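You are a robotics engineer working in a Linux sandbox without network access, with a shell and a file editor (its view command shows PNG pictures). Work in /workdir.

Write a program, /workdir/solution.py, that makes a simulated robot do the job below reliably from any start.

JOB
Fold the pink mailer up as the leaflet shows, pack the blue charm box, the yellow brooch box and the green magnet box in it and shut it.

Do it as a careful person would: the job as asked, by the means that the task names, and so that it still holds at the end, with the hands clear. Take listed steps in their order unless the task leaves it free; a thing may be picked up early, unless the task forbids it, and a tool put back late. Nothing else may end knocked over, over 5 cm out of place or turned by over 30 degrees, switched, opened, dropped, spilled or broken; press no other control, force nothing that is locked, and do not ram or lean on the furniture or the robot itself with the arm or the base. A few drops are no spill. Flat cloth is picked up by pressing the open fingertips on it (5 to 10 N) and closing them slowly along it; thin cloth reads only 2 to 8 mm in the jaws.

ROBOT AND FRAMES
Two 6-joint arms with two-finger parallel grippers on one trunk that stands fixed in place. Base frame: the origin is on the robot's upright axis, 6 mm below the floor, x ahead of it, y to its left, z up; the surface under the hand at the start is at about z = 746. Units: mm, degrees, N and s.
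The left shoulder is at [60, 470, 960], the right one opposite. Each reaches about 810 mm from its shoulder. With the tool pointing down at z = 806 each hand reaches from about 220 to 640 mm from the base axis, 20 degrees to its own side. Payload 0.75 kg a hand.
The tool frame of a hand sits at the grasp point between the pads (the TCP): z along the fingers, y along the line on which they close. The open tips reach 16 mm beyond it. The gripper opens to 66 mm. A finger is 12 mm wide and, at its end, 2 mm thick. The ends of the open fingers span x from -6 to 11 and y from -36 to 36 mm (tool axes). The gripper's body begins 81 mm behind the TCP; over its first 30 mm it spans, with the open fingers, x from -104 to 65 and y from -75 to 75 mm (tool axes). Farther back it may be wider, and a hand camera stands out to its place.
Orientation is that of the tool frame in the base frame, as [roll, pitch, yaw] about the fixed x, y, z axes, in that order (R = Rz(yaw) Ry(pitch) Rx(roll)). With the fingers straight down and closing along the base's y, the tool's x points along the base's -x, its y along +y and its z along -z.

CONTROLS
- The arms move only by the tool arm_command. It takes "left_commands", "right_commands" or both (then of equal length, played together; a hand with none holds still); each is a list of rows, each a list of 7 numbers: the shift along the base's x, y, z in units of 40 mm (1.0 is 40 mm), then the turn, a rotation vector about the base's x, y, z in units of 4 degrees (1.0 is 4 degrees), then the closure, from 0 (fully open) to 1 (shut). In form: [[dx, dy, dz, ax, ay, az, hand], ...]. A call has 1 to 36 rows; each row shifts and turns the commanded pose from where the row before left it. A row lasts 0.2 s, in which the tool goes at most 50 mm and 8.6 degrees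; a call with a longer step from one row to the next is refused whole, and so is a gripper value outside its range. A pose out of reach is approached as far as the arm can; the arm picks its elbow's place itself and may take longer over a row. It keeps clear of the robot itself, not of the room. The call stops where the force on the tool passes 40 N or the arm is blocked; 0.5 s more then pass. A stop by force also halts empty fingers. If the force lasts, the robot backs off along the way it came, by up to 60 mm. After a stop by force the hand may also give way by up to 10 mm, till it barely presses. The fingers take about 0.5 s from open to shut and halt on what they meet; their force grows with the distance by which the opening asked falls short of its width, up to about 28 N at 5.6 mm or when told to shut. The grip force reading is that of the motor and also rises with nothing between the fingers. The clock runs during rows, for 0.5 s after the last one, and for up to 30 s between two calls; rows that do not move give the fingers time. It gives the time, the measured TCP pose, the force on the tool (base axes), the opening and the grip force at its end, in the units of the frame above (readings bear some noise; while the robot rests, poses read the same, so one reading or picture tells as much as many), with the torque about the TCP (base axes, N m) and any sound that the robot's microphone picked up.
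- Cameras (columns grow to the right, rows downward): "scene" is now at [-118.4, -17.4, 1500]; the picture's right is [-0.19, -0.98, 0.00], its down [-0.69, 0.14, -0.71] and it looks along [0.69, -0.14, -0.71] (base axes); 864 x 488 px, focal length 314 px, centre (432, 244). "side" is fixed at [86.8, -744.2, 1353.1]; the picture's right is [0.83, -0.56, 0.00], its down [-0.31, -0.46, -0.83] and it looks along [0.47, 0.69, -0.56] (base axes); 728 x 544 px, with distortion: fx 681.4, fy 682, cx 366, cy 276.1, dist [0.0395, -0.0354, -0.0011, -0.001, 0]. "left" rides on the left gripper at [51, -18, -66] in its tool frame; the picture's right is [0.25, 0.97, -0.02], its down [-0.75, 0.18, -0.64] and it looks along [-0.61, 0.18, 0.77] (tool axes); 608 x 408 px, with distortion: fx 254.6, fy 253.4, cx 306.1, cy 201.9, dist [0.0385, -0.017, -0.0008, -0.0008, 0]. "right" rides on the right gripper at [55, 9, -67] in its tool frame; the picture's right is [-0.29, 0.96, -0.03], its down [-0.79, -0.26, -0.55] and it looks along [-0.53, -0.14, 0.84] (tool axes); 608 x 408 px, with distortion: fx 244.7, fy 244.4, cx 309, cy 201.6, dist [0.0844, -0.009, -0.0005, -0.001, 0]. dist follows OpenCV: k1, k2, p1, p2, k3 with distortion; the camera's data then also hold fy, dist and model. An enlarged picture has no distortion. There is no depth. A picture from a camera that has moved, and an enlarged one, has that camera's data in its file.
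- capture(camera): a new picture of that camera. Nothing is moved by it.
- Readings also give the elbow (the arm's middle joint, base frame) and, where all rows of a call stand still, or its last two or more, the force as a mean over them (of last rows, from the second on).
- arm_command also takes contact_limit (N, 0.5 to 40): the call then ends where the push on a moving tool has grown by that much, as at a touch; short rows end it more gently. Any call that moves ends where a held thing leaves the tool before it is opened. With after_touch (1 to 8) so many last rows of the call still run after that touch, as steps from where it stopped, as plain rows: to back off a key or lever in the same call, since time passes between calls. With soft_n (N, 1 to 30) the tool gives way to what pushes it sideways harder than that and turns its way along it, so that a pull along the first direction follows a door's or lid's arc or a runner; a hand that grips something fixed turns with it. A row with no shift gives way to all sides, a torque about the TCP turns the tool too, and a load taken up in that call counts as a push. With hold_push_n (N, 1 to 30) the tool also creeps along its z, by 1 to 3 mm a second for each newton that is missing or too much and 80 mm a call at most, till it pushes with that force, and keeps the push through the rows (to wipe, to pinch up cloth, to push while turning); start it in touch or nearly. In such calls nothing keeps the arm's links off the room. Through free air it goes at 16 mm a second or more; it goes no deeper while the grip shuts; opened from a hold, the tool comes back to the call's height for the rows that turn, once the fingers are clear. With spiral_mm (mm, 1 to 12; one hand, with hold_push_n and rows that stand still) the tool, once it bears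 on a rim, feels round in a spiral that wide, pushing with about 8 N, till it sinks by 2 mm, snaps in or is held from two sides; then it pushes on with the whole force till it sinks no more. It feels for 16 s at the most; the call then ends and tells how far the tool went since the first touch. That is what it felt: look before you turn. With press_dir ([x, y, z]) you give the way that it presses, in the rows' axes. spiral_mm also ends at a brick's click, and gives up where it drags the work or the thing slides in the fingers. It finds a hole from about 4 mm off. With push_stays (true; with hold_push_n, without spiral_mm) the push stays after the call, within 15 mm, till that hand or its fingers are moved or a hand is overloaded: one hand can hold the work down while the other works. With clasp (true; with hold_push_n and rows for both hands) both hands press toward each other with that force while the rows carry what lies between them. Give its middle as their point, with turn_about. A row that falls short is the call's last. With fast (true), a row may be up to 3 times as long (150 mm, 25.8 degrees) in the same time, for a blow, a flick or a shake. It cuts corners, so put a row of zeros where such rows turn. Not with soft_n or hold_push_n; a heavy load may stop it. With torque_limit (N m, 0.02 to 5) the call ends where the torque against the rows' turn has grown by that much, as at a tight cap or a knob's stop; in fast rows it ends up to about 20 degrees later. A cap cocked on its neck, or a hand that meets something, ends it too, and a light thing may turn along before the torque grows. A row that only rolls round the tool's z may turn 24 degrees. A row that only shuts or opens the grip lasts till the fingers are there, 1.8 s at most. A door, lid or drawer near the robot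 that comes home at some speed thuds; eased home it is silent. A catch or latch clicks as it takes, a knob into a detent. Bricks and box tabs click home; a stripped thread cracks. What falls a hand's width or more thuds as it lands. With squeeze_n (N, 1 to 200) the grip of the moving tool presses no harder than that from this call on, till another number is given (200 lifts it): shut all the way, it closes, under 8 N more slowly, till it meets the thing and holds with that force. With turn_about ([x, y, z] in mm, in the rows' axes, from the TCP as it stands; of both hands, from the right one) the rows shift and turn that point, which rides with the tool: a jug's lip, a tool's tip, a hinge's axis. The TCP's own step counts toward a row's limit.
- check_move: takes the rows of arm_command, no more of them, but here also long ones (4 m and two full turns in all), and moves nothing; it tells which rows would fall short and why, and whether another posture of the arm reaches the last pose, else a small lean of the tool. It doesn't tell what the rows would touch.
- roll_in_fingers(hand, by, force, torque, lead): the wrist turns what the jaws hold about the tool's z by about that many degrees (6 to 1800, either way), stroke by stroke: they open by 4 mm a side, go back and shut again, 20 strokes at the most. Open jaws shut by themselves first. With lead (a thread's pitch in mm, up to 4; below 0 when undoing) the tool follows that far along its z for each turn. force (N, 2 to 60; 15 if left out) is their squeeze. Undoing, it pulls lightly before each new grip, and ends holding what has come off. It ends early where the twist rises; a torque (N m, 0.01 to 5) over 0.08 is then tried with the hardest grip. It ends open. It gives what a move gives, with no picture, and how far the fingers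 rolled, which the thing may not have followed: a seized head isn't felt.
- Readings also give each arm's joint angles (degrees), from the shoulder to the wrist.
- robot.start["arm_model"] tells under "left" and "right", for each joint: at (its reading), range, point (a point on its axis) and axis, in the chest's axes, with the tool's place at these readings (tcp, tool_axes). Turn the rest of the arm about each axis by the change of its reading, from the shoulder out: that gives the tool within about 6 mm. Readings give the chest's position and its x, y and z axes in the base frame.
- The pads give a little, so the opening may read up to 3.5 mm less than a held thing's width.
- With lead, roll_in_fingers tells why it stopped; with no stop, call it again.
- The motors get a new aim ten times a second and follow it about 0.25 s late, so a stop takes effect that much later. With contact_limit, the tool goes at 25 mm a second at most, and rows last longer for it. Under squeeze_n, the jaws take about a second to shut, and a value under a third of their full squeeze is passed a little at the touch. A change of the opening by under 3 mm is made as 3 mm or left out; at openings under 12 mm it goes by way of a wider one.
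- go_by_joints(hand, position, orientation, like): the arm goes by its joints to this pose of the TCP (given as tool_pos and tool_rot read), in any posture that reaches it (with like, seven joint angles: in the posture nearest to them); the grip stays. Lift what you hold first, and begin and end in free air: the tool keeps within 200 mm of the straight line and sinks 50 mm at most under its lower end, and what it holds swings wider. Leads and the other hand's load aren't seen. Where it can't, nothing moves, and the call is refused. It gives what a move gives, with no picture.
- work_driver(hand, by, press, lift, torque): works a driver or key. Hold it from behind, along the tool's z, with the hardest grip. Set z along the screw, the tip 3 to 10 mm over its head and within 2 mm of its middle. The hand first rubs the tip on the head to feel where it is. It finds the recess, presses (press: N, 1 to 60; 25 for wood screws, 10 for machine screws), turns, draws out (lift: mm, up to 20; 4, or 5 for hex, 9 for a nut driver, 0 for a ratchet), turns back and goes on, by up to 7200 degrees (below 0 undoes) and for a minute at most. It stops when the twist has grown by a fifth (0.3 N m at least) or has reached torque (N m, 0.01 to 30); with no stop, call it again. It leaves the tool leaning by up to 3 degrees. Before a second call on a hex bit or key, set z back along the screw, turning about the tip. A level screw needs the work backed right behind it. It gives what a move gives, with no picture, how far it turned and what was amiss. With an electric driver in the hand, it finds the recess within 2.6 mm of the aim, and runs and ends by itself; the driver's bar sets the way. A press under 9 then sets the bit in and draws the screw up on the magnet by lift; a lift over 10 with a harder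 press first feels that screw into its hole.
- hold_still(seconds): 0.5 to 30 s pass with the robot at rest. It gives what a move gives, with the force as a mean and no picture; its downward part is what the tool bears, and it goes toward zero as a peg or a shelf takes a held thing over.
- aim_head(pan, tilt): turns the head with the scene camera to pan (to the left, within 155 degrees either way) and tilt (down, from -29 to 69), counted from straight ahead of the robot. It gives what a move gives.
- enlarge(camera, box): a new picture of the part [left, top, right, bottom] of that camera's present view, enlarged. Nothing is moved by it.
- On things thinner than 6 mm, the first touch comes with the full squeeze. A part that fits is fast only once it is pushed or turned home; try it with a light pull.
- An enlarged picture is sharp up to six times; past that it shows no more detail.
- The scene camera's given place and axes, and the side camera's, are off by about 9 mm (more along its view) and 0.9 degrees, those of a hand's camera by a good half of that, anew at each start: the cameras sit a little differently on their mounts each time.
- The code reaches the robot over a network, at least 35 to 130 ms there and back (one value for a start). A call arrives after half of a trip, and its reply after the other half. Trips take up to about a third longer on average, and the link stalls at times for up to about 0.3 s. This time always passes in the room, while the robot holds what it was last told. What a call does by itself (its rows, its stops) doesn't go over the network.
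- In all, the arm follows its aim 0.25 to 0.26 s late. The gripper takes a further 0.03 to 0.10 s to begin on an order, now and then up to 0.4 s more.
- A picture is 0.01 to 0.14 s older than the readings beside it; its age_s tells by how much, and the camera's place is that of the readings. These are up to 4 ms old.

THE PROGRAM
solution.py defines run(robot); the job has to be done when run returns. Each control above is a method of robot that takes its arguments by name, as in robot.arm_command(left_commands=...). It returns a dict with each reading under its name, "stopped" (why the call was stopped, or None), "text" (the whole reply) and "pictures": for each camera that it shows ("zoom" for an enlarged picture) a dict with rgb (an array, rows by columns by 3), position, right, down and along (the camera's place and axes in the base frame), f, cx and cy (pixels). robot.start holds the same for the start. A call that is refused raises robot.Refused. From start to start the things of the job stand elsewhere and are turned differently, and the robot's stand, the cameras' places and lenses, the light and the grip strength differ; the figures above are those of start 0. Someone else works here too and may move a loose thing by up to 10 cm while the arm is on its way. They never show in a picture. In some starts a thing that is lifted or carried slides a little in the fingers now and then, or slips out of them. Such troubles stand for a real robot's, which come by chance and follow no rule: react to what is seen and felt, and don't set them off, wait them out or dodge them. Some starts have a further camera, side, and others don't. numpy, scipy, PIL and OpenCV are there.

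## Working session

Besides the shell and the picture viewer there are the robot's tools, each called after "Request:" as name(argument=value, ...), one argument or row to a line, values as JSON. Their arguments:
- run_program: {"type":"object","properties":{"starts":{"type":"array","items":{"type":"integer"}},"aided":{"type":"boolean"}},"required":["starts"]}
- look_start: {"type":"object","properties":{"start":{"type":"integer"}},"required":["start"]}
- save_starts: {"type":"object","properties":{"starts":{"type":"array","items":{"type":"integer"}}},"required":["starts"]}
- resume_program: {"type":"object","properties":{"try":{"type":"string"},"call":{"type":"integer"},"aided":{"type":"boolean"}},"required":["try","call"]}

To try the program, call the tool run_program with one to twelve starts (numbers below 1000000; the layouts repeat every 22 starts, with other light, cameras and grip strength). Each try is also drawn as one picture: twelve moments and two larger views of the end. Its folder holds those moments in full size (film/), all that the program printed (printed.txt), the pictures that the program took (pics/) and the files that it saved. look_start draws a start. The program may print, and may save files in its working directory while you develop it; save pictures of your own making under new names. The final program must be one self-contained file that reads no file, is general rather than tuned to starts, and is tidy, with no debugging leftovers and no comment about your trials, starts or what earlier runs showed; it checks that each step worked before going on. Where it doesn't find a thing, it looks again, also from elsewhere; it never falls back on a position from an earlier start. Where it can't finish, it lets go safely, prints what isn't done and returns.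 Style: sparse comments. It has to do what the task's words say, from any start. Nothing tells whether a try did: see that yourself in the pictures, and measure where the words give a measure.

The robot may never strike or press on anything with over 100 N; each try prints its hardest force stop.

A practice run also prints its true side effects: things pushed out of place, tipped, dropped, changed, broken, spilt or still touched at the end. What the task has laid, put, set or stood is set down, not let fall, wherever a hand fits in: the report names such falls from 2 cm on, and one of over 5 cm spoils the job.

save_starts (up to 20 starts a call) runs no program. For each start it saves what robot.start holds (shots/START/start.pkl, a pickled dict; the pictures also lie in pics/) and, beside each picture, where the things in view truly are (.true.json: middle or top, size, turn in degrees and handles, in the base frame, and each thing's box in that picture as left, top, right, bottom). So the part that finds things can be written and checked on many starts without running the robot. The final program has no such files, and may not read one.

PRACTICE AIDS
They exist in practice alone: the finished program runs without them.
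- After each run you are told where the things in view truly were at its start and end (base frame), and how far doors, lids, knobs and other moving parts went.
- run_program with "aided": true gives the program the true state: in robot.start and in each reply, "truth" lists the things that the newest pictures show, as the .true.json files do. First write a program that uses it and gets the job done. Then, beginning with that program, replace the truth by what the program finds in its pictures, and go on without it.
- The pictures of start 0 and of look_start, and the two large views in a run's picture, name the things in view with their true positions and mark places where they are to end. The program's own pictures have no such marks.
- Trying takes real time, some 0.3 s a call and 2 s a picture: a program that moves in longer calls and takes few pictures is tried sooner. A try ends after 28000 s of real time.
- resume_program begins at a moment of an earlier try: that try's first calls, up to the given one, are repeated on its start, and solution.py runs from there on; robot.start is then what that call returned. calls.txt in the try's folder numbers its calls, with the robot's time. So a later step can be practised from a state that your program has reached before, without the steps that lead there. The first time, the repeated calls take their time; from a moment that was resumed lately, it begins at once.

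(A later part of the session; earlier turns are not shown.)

```bash
cd /workdir && cat src/h_job.py src/c_box.py
```

```text
# ---------------------------------------------------------------- the job

# Where the arms reach the mailer best in each stage, and which side of it the left hand holds.
Stage = namedtuple("Stage", "name x y heading side")
FRONT = Stage("front wall", 410, -240, -8, 1)
BACK = Stage("back wall", 390, -235, -12, 1)
FLANKS = {-1: Stage("right side", 410, -240, -5, 1), 1: Stage("left side", 405, -160, 192, -1)}
LID = Stage("lid's flaps", 400, -155, 192, -1)
PACKING = Stage("packing", 400, -155, 192, None)
ARRANGING = Stage("arranging", 400, -155, 192, -1)
SHUTTING = Stage("shutting", 400, -155, 192, -1)
Step = namedtuple("Step", "stage name actions result")


def widened(points, margin):
    return (points[:, None] + margin * np.array([X, -X, Y, -Y])).reshape(-1, 3)


class Job(Packer):
    def __init__(self, robot):
        super().__init__(robot)
        self.head = Head(robot)
        self.tries, self.setbacks = Counter(), Counter()
        self.stage = self.before = self.tint = None
        self.result, self.packed = {}, False

    def prepare(self):
        """Finds the flat blank, and uses it to calibrate the head and both arms."""
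        for y in (-150, -300, 0):
            try:
                for arm in (self.left, self.right):
                    arm.park()
                self.find_mailer(vec(400, y, 0))
                self.calibrate(self.right)
                self.settle(FRONT)
                return self.calibrate(self.left)
            except Trouble as trouble:
                self.recover(trouble)
        raise Trouble("could not get ready to fold")

    def find_mailer(self, point):
        self.head.face(point)
        self.mailer = self.before = Mailer(self.head.find_blank())
        pink = pinkness(self.head.wide.rgb)
        card = np.median(sample(pink, self.head.wide.project(self.mailer.cloud())[None]))
        self.tint = (max(0, np.median(pink[robot_mask(self.head.wide.rgb, 3, 3) == 0])), card)
        for y in (-420, 130):
            self.scan(y)

    def calibrate(self, arm):
        blank = self.mailer
        calibrate_arm(arm, blank.place, survey(arm, blank.place))
        if arm is self.left:
            arm.park()
        self.observe()
        if np.abs(self.mailer.corners() - blank.corners()).max() > 10:
            raise Moved("the mailer has moved")

    def observe(self):
        """Looks at the mailer with the head and the right hand, and updates its place and shape."""
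        self.stand_back(self.stage in (PACKING, ARRANGING))
        fixed = {}
        for s in self.locked:
            fixed |= dict(zip(side_panels(s), (90, 80, 100)))
            fixed |= {name: 90 for end in ENDS.values() for name in (f"{end} wall", f"{SIDES[s]} {end} ear")}
        before, result = self.before.moved(self.mailer.place).bent(fixed), self.result
        balls = self.arms_in_view()
        for margin in (35, 150):
            points = widened(np.r_[before.corners(), before.bent(result).corners()], margin)
            sights = [Sight(view, self.tint, balls) for view in (self.head.zoom(points), hand_zoom(self.right, points))]
            self.debug = (sights, before, result, fixed, balls)
            shape = fit_shape(sights, before, result, fixed)
            if sights[0].agreement(shape) > 0.7 and sights[0].view.inside(sights[0].view.project(shape.corners())).mean() > 0.9:
                self.mailer, self.before, self.result = shape, shape, {}
                if self.stage in (PACKING, ARRANGING):
                    self.find_boxes()
                return
        raise Trouble("the mailer cannot be made out")

    def scan(self, y):
        """An enlarged view of the table round this y, which also renews the clutter map there."""
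        view = self.head.zoom([(x, y + side, 0) for x in (200, 680) for side in (-270, 270)])
        self.clutter.look(view, self.mailer)
        return view

    def box_views(self):
        yield hand_zoom(self.right, apply(self.mailer.place, [(u, v, 20) for u in (-70, 70) for v in (-110, 110)]))
        yield self.scan(130)
        yield hand_view(self.right)
        for y in (-300, -100, 100, 300):
            yield self.head.zoom([(x, y + side, 0) for x in (200, 580) for side in (-150, 150)])
        self.let_go()
        self.travel(self.left, Way(vec(330, 130, 260), DOWN, OPEN))
        yield hand_view(self.left)

    def find_boxes(self):
        if not self.held:
            self.rest(self.left)
        self.items = {}
        for view in self.box_views():
            self.items |= {name: item for name, hue in HUES.items() if name not in self.items and (item := find_box(view, hue))}
            if len(self.items) == len(HUES):
                log('   boxes', *[np.int_(np.r_[apply(invert(self.mailer.place), i.place[0])[:2], wrap(rotvec(i.place[1])[2] - self.mailer.heading, 180), i.size[1]]) for _, i in sorted(self.items.items())])
                return
        raise Trouble(f"the {' and the '.join(set(HUES) - set(self.items))} cannot be found")

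    def arms_in_view(self):
        return [ball for arm in (self.left, self.right) for ball in zip(*arm_balls(arm, arm.joints, arm.width)[:2])]

    def approach(self, arm, way):
        """Travels up to the mailer and checks that it is still there."""
        self.travel(arm, way)
        if not self.held:
            sight = Sight(self.head.zoom(widened(self.mailer.corners(), 70)), self.tint, self.arms_in_view())
            moved = sight.locate(self.mailer)
            if sight.agreement(moved) > sight.agreement(self.mailer) + 0.15:
                self.mailer = moved
                raise Moved("the mailer has moved")

    def folding_steps(self):
        """What is still to be folded, in order."""
        m = self.mailer

        def flat(name, *edge):
            return m.at(name, *edge, 0)[2] < 9

        def more(name, first):
            return first + 4 * min(2, self.tries[name])

        spots = (-30, 30, 60)
        if flat("front wall", -119.5, 0):
            yield Step(FRONT, "prise the front wall", [self.prise("front wall", (-116.5, v), 40, (48, OPEN)) for v in (-100, 100)], {"front wall": 16})
        if m["front wall"] < 55:
            yield Step(FRONT, "raise the front wall", map(self.raise_front_wall, spots), {"front wall": 70})
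        if m["front wall"] < 85:
            name = "crease the front wall"
            yield Step(FRONT, name, [self.press_front_wall(v, more(name, 149)) for v in spots], {"front wall": 91, "left front ear": -22, "right front ear": -22})
        if flat("right lid wing", 182, -136.2):
            yield Step(BACK, "prise the lid", [self.prise("right lid wing", (182, -136.2), 36)], {"right lid wing": 15})
        if m["back wall"] < 85:
            name = "fold the back wall"
            yield Step(BACK, name, [self.fold_back_wall(min(164, more(name, 159)))], {"back wall": 91, "lid": -42, "right lid wing": 5, "left back ear": -28, "right back ear": -28})
        for s, stage in FLANKS.items():
            outer, _, inner = names = side_panels(s)
            if s in self.locked:
                continue
            if flat(inner, 0, 224.3 * s):
                yield Step(stage, f"prise the {inner}", [self.prise(inner, (0, 224.3 * s), 40)], {inner: 16})
            for end in ENDS:
                ear = f"{SIDES[s]} {ENDS[end]} ear"
                name = f"fold the {ear}"
                if not 84 < m[ear] < 97:
                    angles = [77] if m[ear] > 90 else [a for a in (more(name, 152), 80, 60, 40) if a > m[ear] + 40]
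                    yield Step(stage, name, [self.fold_ear(s, end, angle) for angle in angles], {ear: 90})
            if m[outer] < 33:
                yield Step(stage, f"raise the {outer}", [self.raise_side(s)], dict(zip(names, (47, 0, 22))))
            yield Step(stage, f"roll the {inner} in", [self.roll_side(s)], dict(zip(names, (90, 80, 100))))
        for s, side in SIDES.items():
            wing = f"{side} lid wing"
            name = f"fold the {wing}"
            if not 82 < m[wing] < 97:
                yield Step(LID, name, [self.fold_wing(s, 79 if m[wing] > 90 else more(name, 152))], {wing: 90, "tuck flap": -12})
        if m["tuck flap"] < 45:
            yield Step(LID, "fold the tuck flap", [self.fold_flap(s, a) for a in (120, 105) for s in SIDES], {"tuck flap": 70})

    def packing_steps(self):
        """The outer two boxes go in first, far enough apart for the fingers that bring the third."""
        if self.packed:
            return
        if len(self.items) < len(HUES):
            yield Step(PACKING, "look for the boxes", [], {})
        local = {name: apply(invert(self.mailer.place), item.corners()) for name, item in self.items.items()}
        inside = sorted((n for n in local if (np.abs(local[n].mean(0)[:2]) < (50, 85)).all()), key=lambda n: local[n][:, 1].mean())
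        width = np.median([item.size[1] for item in self.items.values()])
        pitch = width + (7 if len(inside) < 3 else 1)
        sides = [[], [np.sign(local[n][:, 1].mean()) for n in inside], [-1, 1], [-1, 0, 1]][len(inside)]
        for name, s in zip(inside, sides):
            u, v, _ = local[name].T
            astray = (s * v).min() < width / 2 + 2.5 if len(inside) < 3 else np.abs(v).max() > EDGE or u.min() < -46
            if astray and self.tries[step := f"set the {name} right, with {len(inside)} packed"] < 2:
                yield Step(ARRANGING, step, [self.nudge(name, self.slot(s * pitch))], {})
        s = 1 if not inside else -sum(sides)
        goal, shove = self.slot(28 * s), s * (pitch - 28)
        waiting = sorted(set(local) - set(inside), key=lambda n: np.linalg.norm(self.items[n].place[0] - self.right.shoulder))
        for name in waiting:
            if next(self.carry(self.right, name, goal, shove)).cost < (TOO_DEAR if self.tries[f"hand the {name} over"] else 130):
                yield Step(PACKING, f"pack the {name}", [self.carry(self.right, name, goal, shove)], {})
        for name in waiting:
            yield Step(PACKING, f"hand the {name} over", self.relays(name), {})
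        self.packed = True

    def next_step(self):
        for steps in (self.folding_steps(), self.packing_steps())[bool(self.items):]:
            for step in steps:
                return step
        if self.mailer["lid"] < 87:
            return Step(SHUTTING, "shut the lid", [self.shut()], {"lid": 91, "tuck flap": 88})

    def price_at(self, place, stage, limit=TOO_DEAR):
        """The price of the most cramped of a stage's remaining steps, were the mailer at that place."""
        twin, worst, priced = copy(self), 0, set()
        twin.left, twin.mailer = copy(self.left), self.mailer.moved(place)
        if stage.side and (self.held != stage.side or place is not self.mailer.place):
            worst, twin.left.goal, twin.left.gap = next(twin.hold(stage.side))
        while worst < limit and (step := twin.next_step()) and step.stage is stage and step.name not in priced:
            priced.add(step.name)
            worst = max(worst, self.cheapest(step.actions)[1].cost)
            twin.mailer = twin.mailer.bent(step.result)
        return worst

    def best_place(self, stage):
        """A free place on the table where the arms have room for a stage."""
        best = (self.price_at(self.mailer.place, stage) - 30, self.mailer.place)
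        home, shifts = vec(stage.x, stage.y, 0), np.mgrid[-100:61:10, -150:121:15, 0:1].reshape(3, -1).T
        options, costs = [], []
        for swing in range(-30, 31, 6) if best[0] > AMPLE else ():
            options.extend(shifts + swing * Z)
            costs.extend(20 * self.blocked(self.mailer.moved((home, rz(stage.heading + swing))), shifts))
        if options:
            scaled = np.array(options) / [30, 60, 12]
            ranks = costs + 6 * (scaled ** 2).sum(1)
            for _ in range(14):
                i = ranks.argmin()
                place = (home + options[i] * [1, 1, 0], rz(stage.heading + options[i][2]))
                cost = costs[i] + self.price_at(place, stage, min(TOO_DEAR, best[0] - costs[i]))
                if cost < best[0]:
                    best = (cost, place)
                if best[0] < AMPLE:
                    break
                ranks += 30 * np.exp(-((scaled - scaled[i]) ** 2).sum(1))
        log('  place', stage.name, best[0], best[1][0], bearing(*best[1][1][1::-1, 0]))
        return best[1]

    def settle(self, stage):
        """Brings the mailer to a good place for a stage."""
        if self.held and self.held != stage.side:
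            self.let_go()
            self.observe()
        for _ in range(4 * (stage is not PACKING)):
            p, Q = self.best_place(stage)
            swing = rotvec(Q @ self.mailer.place[1].T)[2]
            if np.linalg.norm(p - self.mailer.place[0]) < 6 and abs(swing) < 3:
                break
            if self.held:
                self.let_go()
                self.observe()
            shove = self.slide if self.mailer["front wall"] > 75 else self.drag
            self.do(*(shove(p, a) for a in (swing, swing - 360 * np.sign(swing)) if abs(a) < 240))
            self.observe()
        self.stage = stage

    def recover(self, trouble):
        """Puts back a box that is still in a hand, and takes both hands off the work."""
        print(f"Setback: {trouble}")
        log('TROUBLE', trouble)
        self.stage = None
        for arm in (self.right, self.left)[:1 if self.held else 2]:
            with suppress(Trouble):
                if (way := arm.loaded) and arm.width > way.gap + 8:
                    self.travel(arm, way._replace(p=way.p + 40 * Z))
                    arm.move([way], 30)
            arm.squeeze, arm.loaded = 200, None
            with suppress(Trouble):
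                if arm.aim[0][2] < 220:
                    arm.grip(min(OPEN, arm.width + 14))
                    arm.shift(-40 * arm.aim[1][:, 2])
        with suppress(Trouble):
            self.let_go()

    def advance(self, step):
        """Does the next thing that a step needs: placing the mailer, holding it, or the step itself."""
        if self.stage is not step.stage:
            self.settle(step.stage)
        elif self.held != step.stage.side:
            self.do(self.hold(step.stage.side))
            self.observe()
        elif self.held and self.robot.hold_still(seconds=0.5)["left_force"][2] < 9:
            raise Moved("the left hand has lost its hold")
        else:
            self.result = step.result
            if step.actions:
                self.do(*step.actions)
            self.observe()
            self.tries[step.name] += 1

    def regain(self, trouble):
        for _ in range(3):
            self.recover(trouble)
            try:
                return self.observe()
            except Trouble as again:
                trouble = again
        raise trouble

    def work(self):
        while step := self.next_step():
            if self.tries[step.name] > 3 or self.setbacks[step.name] > 4:
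                raise Trouble(f"could not {step.name}")
            log('>', step.name)
            try:
                self.advance(step)
            except Trouble as trouble:
                self.setbacks[step.name] += 1
                self.regain(trouble)

    def withdraw(self):
        if self.mailer:
            self.let_go()
            for arm in (self.right, self.left):
                self.rest(arm)


def run(robot):
    job = Job(robot)
    try:
        job.prepare()
        job.work()
        print("The mailer is folded, packed and shut.")
    except (Trouble, robot.Refused) as trouble:
        job.recover(trouble)
        undone = ["folded", "packed", "shut"][bool(job.items) + job.packed:]
        print(f"Not done: {trouble}. The mailer is not {' or '.join(undone)}.")
    with suppress(Trouble):
        job.withdraw()
# ---------------------------------------------------------------- the mailer

SIDES = {1: "left", -1: "right"}
ENDS = {1: "back", -1: "front"}


class Panel:
    """One panel of the blank. Its crease runs through origin, across the direction out."""

    def __init__(self, parent, origin, out, outline):
        self.parent, self.origin, self.out = parent, vec(*origin, 0), out
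        self.axis = np.cross(out, Z)
        hull = cv2.convexHull(np.float32(outline))[:, 0].astype(float)
        self.outline = np.c_[hull, np.zeros(len(hull))]
        self.length = ((self.outline - self.origin) @ out).max()
        grid = np.mgrid[tuple(slice(a + 2, b, 5) for a, b in zip(hull.min(0), hull.max(0)))].reshape(2, -1).T
        inner = [(u, v, 0) for u, v in grid if cv2.pointPolygonTest(np.float32(hull), (u, v), False) > 0]
        rim = [np.linspace(a, b, int(np.linalg.norm(b - a) / 4) + 2)
               for a, b in zip(self.outline, np.roll(self.outline, 1, axis=0))]
        self.cloud = np.concatenate([inner] + rim)


def make_panels():
    """The flat blank: x runs from the middle of its bottom towards the lid, y to the left."""
    def across(*half):
        return [(u, s * v) for u, v in half for s in SIDES]

    panels = {"bottom": Panel(None, (0, 0), X, across((-56.5, 93.3), (56.5, 93.3))),
              "front wall": Panel("bottom", (-56.5, 0), -X, across((-56.5, 90.5), (-119.5, 90.5))),
              "back wall": Panel("bottom", (56.5, 0), X, across((56.5, 90.5), (119.5, 90.5))),
              "lid": Panel("back wall", (119.5, 0), X, across((119.5, 83), (229.3, 83))),
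              "tuck flap": Panel("lid", (229.3, 0), X, across((229.3, 77.5), (269, 77.5), (281, 72.5), (286, 60)))}
    ear = [(60, 89.8), (117.4, 89.8), (115.5, 118), (101.6, 142.6), (64, 142.6)]
    wing = [(123.5, 82), (128, 101.8), (140.6, 116.4), (155.2, 127.8), (168.8, 136.2), (203.8, 136.2), (222.6, 82)]
    for s, side in SIDES.items():
        for name, parent, outline in (
                ("front ear", "front wall", [(-u, v) for u, v in ear]),
                ("back ear", "back wall", ear),
                ("outer wall", "bottom", [(-58, 93.3), (58, 93.3), (58, 156.3), (-58, 156.3)]),
                ("wall top", side + " outer wall", [(-58, 156.3), (58, 156.3), (54, 163.2), (-54, 163.2)]),
                ("inner wall", side + " wall top", [(-53.9, 163.2), (53.9, 163.2), (50.9, 224.3), (-50.9, 224.3)]),
                ("lid wing", "lid", wing)):
            panels[f"{side} {name}"] = Panel(parent, (0, s * outline[0][1]), s * Y, [(u, s * v) for u, v in outline])
    return panels


PANELS = make_panels()


class Mailer:
    """The mailer's place on the table and the angles of its creases."""

    def __init__(self, place, angles=None):
        self.place = place
        self.angles = {name: 0.0 for name in list(PANELS)[1:]} | (angles or {})
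        self.frames = {"bottom": compose(place, (Z * BOARD / 2, np.eye(3)))}

    def __getitem__(self, name):
        return self.angles[name]

    def bent(self, angles):
        return Mailer(self.place, self.angles | angles)

    def moved(self, place):
        return Mailer(place, self.angles)

    def shifted(self, x, y, swing):
        return self.moved((self.place[0] + (x, y, 0), rz(self.heading + swing)))

    def frame(self, name):
        """Takes points of a panel from the flat blank to the world."""
        if name not in self.frames:
            panel = PANELS[name]
            R = about(panel.axis, self[name])
            self.frames[name] = compose(self.frame(panel.parent), (panel.origin - R @ panel.origin, R))
        return self.frames[name]

    def at(self, name, *point):
        return apply(self.frame(name), point)

    def normal(self, name):
        """The way that a panel's inner face looks."""
        return self.frame(name)[1][:, 2]

    def cloud(self, names=PANELS):
        return np.concatenate([apply(self.frame(name), PANELS[name].cloud) for name in names])

    def corners(self):
        return np.concatenate([apply(self.frame(name), panel.outline) for name, panel in PANELS.items()])

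    @property
    def heading(self):
        return bearing(self.place[1][1, 0], self.place[1][0, 0])
```

```bash
cd /workdir && cat src/e_see.py src/dbg.py exp/h.py exp/e.py exp/e1.py exp/w.py; cat b.sh l.sh p.sh s.sh r.sh
```

```text
# ---------------------------------------------------------------- seeing the mailer's shape

def rim_samples():
    """Short pieces of the panels' cut edges and creases: panel, middle, span and whether it is a crease."""
    rows = []
    for i, (name, panel) in enumerate(PANELS.items()):
        for a, b in zip(panel.outline, np.roll(panel.outline, -1, axis=0)):
            n = int(np.linalg.norm(b - a) / 7) + 1
            for p in a + (b - a) * (np.arange(n)[:, None] + 0.5) / n:
                if not any(o.parent == name and (p - o.origin) @ o.out > -1.5 for o in PANELS.values()):
                    rows.append((i, p, (b - a) / n, abs((p - panel.origin) @ panel.out) < 0.1))
    return map(np.array, zip(*rows))


RIM_PANEL, RIM_MIDDLE, RIM_SPAN, RIM_CREASE = rim_samples()
OUTLINES = np.array([p.outline[np.minimum(np.arange(8), len(p.outline) - 1)] for p in PANELS.values()])
CHAINS = [("back wall", "lid"), ("lid", "tuck flap")] + [
    (f"{side} {a}", f"{side} inner wall") for side in SIDES.values() for a in ("outer wall", "wall top")]


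class Sight:
    """Rates shapes of the mailer by how well they explain the pink area and the edges in one view."""

    def __init__(self, view, tint, balls):
        self.view = view
        pink = np.clip((blur(pinkness(view.rgb), 1) - np.mean(tint)) * 3 / (tint[1] - tint[0]), -1, 1)
        hidden = cv2.morphologyEx(robot_mask(view.rgb, 5, 1) & (pink < 0), cv2.MORPH_OPEN, np.ones((7, 7)))
        for centre, radius in balls:
            if (depth := (centre - view.frame[0]) @ view.frame[1][:, 2]) > 2 * radius + 20:
                cv2.circle(hidden, np.int32(view.project(centre)).tolist(), int(radius * view.focal[0] / depth) + 2, 1, -1)
        known = 1 - np.float32(cv2.dilate(hidden, np.ones((9, 9))))
        self.pink = np.float32(pink * known)
        gy, gx = np.gradient(np.log(blur(view.rgb, 0.7) + 20), axis=(0, 1))
        tensor = np.dstack([(a * b).sum(2) * known for a, b in ((gy, gy), (gx, -2 * gy), (gx, gx))])
        tensor /= 12 * np.median(blur(tensor[..., 0] + tensor[..., 2], 2)[known > 0])
        self.edges, self.fine_edges = (np.dstack([blur(tensor, sigma) * sigma / 1.5, known]) for sigma in (3.5, 1.5))

    def silhouette(self, polygons):
        mask = np.zeros(self.pink.shape, np.uint8)
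        for polygon in np.int32(polygons * 16):
            cv2.fillConvexPoly(mask, polygon, 1, cv2.LINE_8, 4)
        return mask

    def merit(self, mailer):
        p, R = map(np.array, zip(*map(mailer.frame, PANELS)))
        eye = self.view.frame[0]
        polygons = self.view.project(p[:, None] + OUTLINES @ np.swapaxes(R, 1, 2))
        points, spans = (np.einsum("nij,nj->ni", R[RIM_PANEL], v) for v in (RIM_MIDDLE, RIM_SPAN))
        points += p[RIM_PANEL]
        pixels = self.view.project(points)
        steps = self.view.project(points + spans) - pixels
        facing = (unit(eye - p) * R[..., 2]).sum(1)
        normals = R[..., 2] * np.sign(facing)[:, None]
        sides = unit(np.roll(polygons, -1, axis=1) - polygons)[..., ::-1] * [1, -1] * np.sign(facing)[:, None, None]
        i, k = np.nonzero((points @ normals.T - (p * normals).sum(1) < -2)
                          & ((pixels[:, None] > polygons.min(1) - 4) & (pixels[:, None] < polygons.max(1) + 4)).all(2))
        depth = np.einsum("nej,nej->ne", pixels[i, None] - polygons[k], sides[k]).min(1)
        far = (np.cross(spans, R[RIM_PANEL, :, 2]) * (eye - points)).sum(1) < 0
        seen = np.where(far, np.clip(np.abs(facing) * 16 - 0.5, 0, 1)[RIM_PANEL], 1.0) * self.view.inside(pixels)
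        np.minimum.at(seen, i, np.clip(-depth / 3 - 0.7, 0, 1))
        (x, y), found = unit(steps).T, sample(self.edges, pixels[None])[0].T
        energy = np.sqrt(np.abs(found[0] * x * x + found[1] * x * y + found[2] * y * y))
        worth = np.where(RIM_CREASE, 0.5, 1) * (np.log1p(energy) - np.where(RIM_CREASE, 0.3, 0.5))
        mask = self.silhouette(polygons)
        area = cv2.mean(self.pink, mask)[0] * cv2.countNonZero(mask)
        return area / 12 + (worth * seen * found[3]) @ np.linalg.norm(steps, axis=1)

    def locate(self, mailer):
        """The mailer moved to where its silhouette fits best."""
        def coarse(image):
            return cv2.resize(np.float32(image), None, fx=0.25, fy=0.25, interpolation=cv2.INTER_AREA)

        options, pink = [mailer], np.pad(coarse(self.pink), 45)
        for swing in range(-30, 31, 5):
            m = mailer.shifted(0, 0, swing)
            for _ in range(2):
                polygons = np.array([self.view.project(apply(m.frame(n), o)) for n, o in zip(PANELS, OUTLINES)])
                peak = cv2.minMaxLoc(cv2.matchTemplate(pink, coarse(self.silhouette(polygons)), cv2.TM_CCORR))[3]
                middle = m.corners().mean(0)
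                J = self.view.project(middle + np.eye(3)[:2]) - self.view.project(middle)
                m = m.shifted(*np.linalg.solve(J.T, 4 * (vec(*peak) - 45)), 0)
            options.append(m)
        return max(options, key=self.merit)

    def align(self, mailer, step):
        """Takes out the small error of a hand camera's aim."""
        best = self.merit(mailer)
        for change in np.r_[np.eye(2), -np.eye(2)].repeat(2, axis=0) * step:
            self.view.centre += change
            if (merit := self.merit(mailer)) > best:
                best = merit
            else:
                self.view.centre -= change

    def agreement(self, mailer):
        """From -1 to 1: how much of this shape is pink, and how little of the band round it."""
        mask = self.silhouette(np.array([self.view.project(apply(mailer.frame(n), o)) for n, o in zip(PANELS, OUTLINES)]))
        kernel = np.ones((25, 25))
        band = 2.0 * mask - cv2.erode(mask, kernel) - cv2.dilate(mask, kernel)
        return (band * self.pink).sum() / (np.abs(band * self.pink).sum() + 1)


def fit_shape(sights, before, result, fixed=()):
    """The shape that is seen, given the shape before a step and the angles that this step was to give."""
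    expected = {name: angle for name, angle in (before.angles | result).items() if name not in fixed}
    chains = [names for names in CHAINS if set(names) <= set(expected)]

    def merit(m):
        off = [(abs(m[name] - angle), name in result) for name, angle in expected.items()]
        doubt = sum(4 * np.log1p(d / 10) if free else 14 * np.log1p(d / 3) for d, free in off)
        return sum(sight.merit(m) for sight in sights) - doubt

    def along(m, names, changes):
        return max((m.bent({n: m[n] + s * d for n, s in zip(names, (1, -1))}) for d in changes), key=merit)

    def polish(m, step):
        best = sights[0].merit(m)
        for change in np.r_[np.eye(3), -np.eye(3)] * [step, step, step / 2]:
            while (trial := sights[0].merit(m.shifted(*change))) > best:
                m, best = m.shifted(*change), trial
        for sight in sights[1:]:
            sight.align(m, min(step, 1))
        return m

    fits = []
    for m in [before.bent(result)] + [before] * bool(result):
        m = polish(sights[0].locate(m), 3)
        for name in expected:
            low = 0 if "wall" in name else -65
            m = along(m, [name], [0, *np.arange(low, 121, 5 if name in result else 8) - m[name]])
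        for names in chains + [[name] for name in result if name in expected]:
            m = along(m, names, range(-24, 25, 4))
        fits.append(polish(m, 1.5))
    for sight in sights:
        sight.edges = sight.fine_edges
    m = max(fits, key=merit)
    for step in (3, 2, 1, 0.7):
        m = polish(m, step / 2)
        for names in [[name] for name in expected] + chains:
            m = along(m, names, [0, -step, step, expected[names[0]] - m[names[0]]])
    return m


import pickle, os, time, faulthandler
_WD = open("watchdog.txt", "a")
from PIL import Image
np.set_printoptions(precision=1, suppress=True, linewidth=200)
_T0 = time.time()
def log(*a):
    with open('log.txt', 'a') as f: print(*[round(float(v), 2) if isinstance(v, (float, np.floating)) else v for v in a], file=f)
class Rec:
    def __init__(s, robot): s._r = robot; s.start = robot.start; s.Refused = robot.Refused; s.n = 0; s.T = {}; s.t = 0; s.note(robot.start)
    def note(s, r):
        s.t = r.get('time', s.t)
        for t in r.get('truth') or []: s.T[t['name'].replace('pink mailer ', '')] = dict(t, n=s.n)
    def __getattr__(s, k):
        def f(**kw):
            faulthandler.dump_traceback_later(1200, exit=True, file=_WD)
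            if time.time() - _T0 > 14000: log('WATCHDOG'); raise SystemExit
            s.n += 1; r = getattr(s._r, k)(**kw); s.note(r)
            if k == 'arm_command':
                x = [l for l in r['text'].split('\n') if not l.startswith(('time', 'left_', 'left joints allow', 'right_', 'right joints allow', 'chest', 'head', 'stops so'))]
                if x: log('   !', s.n, str(x)[:130])
            return r
        return f
SH = {'front wall': 'F', 'back wall': 'B', 'lid': 'lid', 'tuck flap': 'tuck'}
for _s in ('left', 'right'):
    for _a, _b in (('front ear', 'fe'), ('back ear', 'be'), ('outer wall', 'o'), ('wall top', 't'), ('inner wall', 'i'), ('lid wing', 'w')): SH[_s + ' ' + _a] = _s[0].upper() + _b
def truth(robot):
    T = robot.T
    if 'pink mailer' not in T: return ''
    m = T['pink mailer']
    return f"M{[int(v) for v in m['centre']]} y{m['yaw']+90:.0f} t{m['tilt']} " + ' '.join(f"{b}={T[a]['now']:.0f}{'' if T[a]['n']==robot.n else '?'}" for a, b in SH.items() if a in T and abs(T[a]['now']) > .5)
class _P(pickle.Pickler):
    def persistent_id(s, o):
        if isinstance(o, Rec): return 'robot'
        if isinstance(o, type) and o.__module__ == Rec.__module__: return o.__name__
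def save(robot, name, obj):
    n = robot.n + getattr(Rec, 'base', 0)
    with open(f'{name}.pkl', 'wb') as f: _P(f).dump((n, obj))
    log('CHECKPOINT', name, os.path.basename(os.getcwd()), 'call', n, 't', robot.t, 'real', round(time.time() - _T0))
def restore(robot, path):
    u = pickle.Unpickler(open(f'/workdir/runs/{path}.pkl', 'rb')); u.persistent_load = lambda k: robot if k == 'robot' else globals()[k]
    Rec.base, obj = u.load(); return obj
def snap(robot, side, p, r, tag):
    px = side.project(np.array(p)); k = r * side.focal[0] / np.linalg.norm(p - side.frame[0]); k = np.clip(k, 60, 360); s = vec(k, k * .747) * 2; c = np.clip(px - s / 2, 0, side.size - s)
    im = robot.enlarge(camera='side', box=[float(v) for v in (*c, *c + s)])['pictures']['zoom']['rgb']
    Image.fromarray(im).save(f's{robot.n:03d}_{tag}.jpg')


Arm.push = np.zeros(3)
def shot(robot, head, p, tag, r=60):
    v = head.zoom([p + r * X, p - r * X, p + r * Y, p - r * Y]); c = v.project(p).astype(int); k = int(r * v.focal[0] / np.linalg.norm(p - v.frame[0]))
    Image.fromarray(np.uint8(v.rgb)).crop((c[0] - k * 1.25, c[1] - k, c[0] + k * 1.25, c[1] + k)).save(f's{robot.n:03d}_{tag}.jpg')


VERB = 1
def log_plan(b, arm, keys, picks, costs):
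    def why(k, i):
        w = way_of(k, i); q = arm.inverse(w.p, w.R); sh = b.crowding(arm, q, k.gap, b.surroundings(arm, k.mailer)); n = sh.argmax()
        j = np.minimum(q - JOINT_LOW, JOINT_HIGH - q).argmin()
        if joint_margin(q) <= 0 or awkwardness(q) > sh.max() ** 2: return f"q{j + 1}={q[j]:.0f}"
        c = arm_balls(arm, q, k.gap)[0][n]
        return (['fing'] * 48 + ['rail'] * 7 + ['motor', 'mount', 'mount', 'cam', 'wrist', 'wrist'] + ['fore'] * 3)[n] + '(%.0f,%.0f,%.0f)' % tuple(c)
    worst = int(np.argmax(costs)); n = len(keys); sel = sorted(set(np.linspace(0, n - 1, min(n, 7)).astype(int)) | {worst})
    if VERB or max(costs) > 150: log('   plan', arm.name[0], ' '.join(f"{np.degrees(np.arccos(-keys[t].R[picks[t]][2, 2])):.0f}@{bearing(-keys[t].R[picks[t]][1, 2], -keys[t].R[picks[t]][0, 2]):.0f}" + (f":{costs[t]:.0f}" if costs[t] > 25 else '') + (f"[{t}/{n} {why(keys[t], picks[t])}]" if t == worst and costs[t] > 40 else '') for t in sel))
def log_travel(b, arm, steps, gap, tree):
    w = b.crowding(arm, steps, gap, tree, 14).max()
    if w > 9: log('   travel short', w)
def show(m):
    return f"({m.place[0][0]:.0f},{m.place[0][1]:.0f}{',z%.0f' % m.place[0][2] if m.place[0][2] > 1 else ''}) y{m.heading:.0f} " + ' '.join(f"{b}={m[a]:.0f}" for a, b in SH.items() if abs(m[a]) > 1.5)
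CHUNK = 8
Arm.squeeze = 200
Arm.clicks = 0
Bench.limit = TOO_DEAR
_show=show
def show(m): return re.sub(r' ([LR](fe|be|o)|F|B)=(8[89]|9[012])\b| [LR]t=80 [LR]i=(99|100)','',_show(m))
SQ, SLACK, RC = 10, 6, 7
EDGE = 79
FOLLOW = 1
PEEK = False
class Aided(Job):
    M0 = None
    def true_state(s):
        T = s.robot.T; m = T['pink mailer']
        yaw = s.mailer.heading + wrap(m['yaw'] + 90 - s.mailer.heading, 180); Q = rz(yaw)
        if s.M0 is None: s.M0 = vec(*m['centre'][:2], 0) - s.mailer.place[0]; log('M0', s.M0)
        def pitch(n, sign):
            a = vec(*T[n]['axis']) @ Q * (1 if 'left' in n else -1); return wrap(bearing(sign * a[2], a[0]) - 90) + 90
        for wall, part, sign in (('front wall', 'front ear', -1), ('back wall', 'back ear', 1), ('lid', 'lid wing', 1)):
            for n in ('left ' + part, 'right ' + part):
                if 'axis' in T.get(n, {}) and T[n]['n'] > T.get(wall, {'n': -9})['n'] + 2:
                    T[wall] = dict(n=T[n]['n'], now=pitch(n, sign) - (T['back wall']['now'] if wall == 'lid' else 0))
        return Mailer((vec(*m['centre'][:2], 0) - s.M0, Q), s.mailer.angles | {n: T[n]['now'] for n in SH if n in T and T[n]['n'] > s.robot.n - 3})
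    def peek(s, tag, pic=True):
        if not PEEK: return
        shot(s.robot, s.head, s.mailer.place[0] + 60 * Z, tag.replace(' ', '_'), 170) if PEEK == 'head' or not s.side else snap(s.robot, s.side, s.mailer.place[0] + 70 * Z, 200, tag.replace(' ', '_'))
        log(f'{s.robot.t:.0f}s', tag, show(s.true_state()), 't', s.robot.T['pink mailer']['tilt'], 'w', s.right.width, np.int_(s.right.reply['right_force']), 'L', np.int_(s.right.reply['left_force']))
    def observe(s):
        n0 = s.robot.n
        super().observe()
        if 1:
            sights, before, result, fixed, balls = s.debug; s.debug = None; T = s.robot.T; e = s.mailer; t = s.true_state() if T else e
            pickle.dump(dict(views=[dict(rgb=np.uint8(g.view.rgb), frame=g.view.frame, focal=g.view.focal, centre=g.view.centre) for g in sights], place=t.place, angles=t.angles, est=(e.place, e.angles), before=(before.place, before.angles),
                             result=result, fixed=fixed, balls=balls, tint=s.tint, T=T, M0=s.M0), open(f'v{s.robot.n + getattr(Rec, "base", 0):03d}.pkl', 'wb'))
        d = (e.place[0] - t.place[0])[:2]; ag = [g.agreement(e) for g in sights]
        s.check(show(e) + (f' ag {ag[0]:.2f} {ag[1]:.2f}' if min(ag) < .84 else '') + (f' ERR {d}' if np.abs(d).max() > 2 else '') + ''.join(f' [{SH[n]} is {t[n]:.0f}]' for n in SH if abs(t[n] - e[n]) > 3.5))
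    def check(s, text):
        n = s.robot.n + getattr(Rec, 'base', 0)
        with open(f'c{n}.pkl', 'wb') as f: _P(f).dump((n, s))
        log(f'  c{n} {s.robot.t:.0f}s/{time.time() - _T0:.0f}', text)
    def scan(s, y):
        v = super().scan(y); C = s.clutter
        o = v.plan(C.CORNER, C.SHAPE, C.STEP, 0); o[C.map == 0] = [255, 0, 0]; Image.fromarray(np.uint8(o[::-1, ::-1])).save(f'm{s.robot.n:03d}.png')
        return v
    def box_views(s):
        for v in super().box_views():
            pickle.dump(dict(rgb=np.uint8(v.rgb), frame=v.frame, focal=v.focal, centre=v.centre, dist=v.dist, T=s.robot.T, M0=s.M0), open(f'b{s.robot.n:03d}.pkl', 'wb')); yield v
def new(robot, cls=None):
    robot = Rec(robot); j = (cls or Aided)(robot); P = robot.start['pictures']; j.side = View(P['side']) if 'side' in P else None; return j
def begin(robot, *paths):
    def when(p):
        d, c = p.split('/'); return float(re.search(rf' {c} (\d+)s', open(f'/workdir/runs/{d}/log.txt').read())[1])
    path = min(paths, key=lambda p: abs(when(p) - robot.start['time'])) if paths[1:] else paths[0]
    robot = Rec(robot); o = restore(robot, path)
    if 'packed' not in o.__dict__: o.packed = False; o.clutter.marks = np.uint8(o.clutter.map == 0); o.clutter.eye = o.head.wide.frame[0]
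    if 'result' not in o.__dict__: o.result = {}; o.setbacks = Counter()
    if 'locked' not in o.__dict__: o.locked = {s for s in SIDES if o.mailer[SIDES[s] + ' outer wall'] > 80}
    for n, a in o.mailer.angles.items(): robot.T.setdefault(n, dict(now=a, n=-9))
    return o

View.__getstate__ = lambda s: {k: v for k, v in s.__dict__.items() if k != 'rgb'}
Arm.__getstate__ = lambda s: s.__dict__ | {'reply': {k: v for k, v in s.reply.items() if k != 'pictures'}}
_real = run
def run(robot):
    global Job, CHUNK, VERB; VERB = 0; CHUNK = 99
    Job = Aided; Aided.side = None
    _real(Rec(robot))
def run(robot):
    global CHUNK, VERB, PEEK, REL; VERB = 1; CHUNK = 99; REL = [1, 1, 1, 1, 3, 3]
    j = begin(robot, '071_start26/c73')
    j.do(j.prise("front wall", (-116.5, -100), 40, (48,) * 6 + (OPEN,)))

_run = run
def run(robot):
    import traceback
    try: _run(robot)
    except Exception: log(''.join(l for l in traceback.format_exc().splitlines(True) if not set(l.strip()) <= set('~^'))[-900:])
#!/bin/bash
cd /workdir; cat src/[a-z]_*.py src/dbg.py "$@" exp/w.py > solution.py; python3 -m py_compile solution.py
#!/bin/bash
cd /workdir/runs; n=${2:-$(ls | cut -d_ -f1 | sort -n | tail -1)}; for d in ${n}_start${1:-*}; do echo "== $d"; cat $d/log.txt | grep -v '^cal .* 9 \|^M0\|^  File\|^    [a-z]*[:. ]\|^tint\|^   hold\|^   drag' | awk '/^> /{l=substr($0,3); gsub(/the /,"",l); next} /^  c[0-9]/{sub(/^ /,l); l=""} {print}' | python3 -c "
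import sys,re
old={};pos=None
for l in sys.stdin:
    l=l.rstrip(); m=re.match(r'(.*) (c\d+) (\d+)s/\d+ \((\S+),(\S+)\) y(\S+)(.*)',l)
    if m:
        new={k:int(v) for k,v in re.findall(r' (\w+)=(-?\d+)',m[7])}; p=[int(x) for x in m.group(4,5,6)]
        l=m[1].replace('right ','R').replace('left ','L')+' '+m[2]
        if not pos or max(abs(a-b) for a,b in zip(p,pos))>2: pos=p; l+=' %d,%d,%d'%tuple(p)
        l+=''.join(f' {k}={v}' for k,v in new.items() if abs(v-old.get(k,0))>5)+re.sub(r' \w+=-?\d+| ERR \[[^4-9]*\.\d* [^4-9]*\.\d* *\]','',m[7]); old=new
    print(l[:170])
"; done
#!/bin/bash
# peek log, changes only
cd /workdir/runs; d=${1:-$(ls | sort | tail -1)}; python3 - $d <<'P'
import sys,re
old={}
for l in open(sys.argv[1]+'/log.txt'):
    l=l.rstrip(); new={k:int(v) for k,v in re.findall(r' (\w+)=(-?\d+)',l)}
    if new:
        l=re.sub(r' (\w+)=(-?\d+)',lambda m:m[0] if abs(int(m[2])-old.get(m[1],0))>3 else '',l); old={k:(v if abs(v-old.get(k,0))>3 else old.get(k,0)) for k,v in new.items()}
    print(re.sub(r' +',' ',re.sub(r'^\d+s | t 0|(?<=\d)\.\d*(?=[ \]])','',l) if not l.startswith('  c') else l)[:170])
P
#!/bin/bash
# contact sheet of the snaps of the last run: s.sh cols width from to [run]
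cd /workdir/dev; python3 -c "
from util import *
d='/workdir/runs/$5' if '$5' else last()
f=sorted(glob.glob(d+'/s*.jpg'))[${3:-0}:${4:-99}]
sheet([(255*(np.array(Image.open(i))/255.)**.8).astype('u1') for i in f],'/workdir/pics/s.png',${1:-4},${2:-360},[os.path.basename(i)[1:-4] for i in f])"
#!/bin/bash
cd /workdir; python3 ${1:-dev/t.py} "${@:2}" 2>&1 | grep -v '^  File\|~~\|\^^'
```

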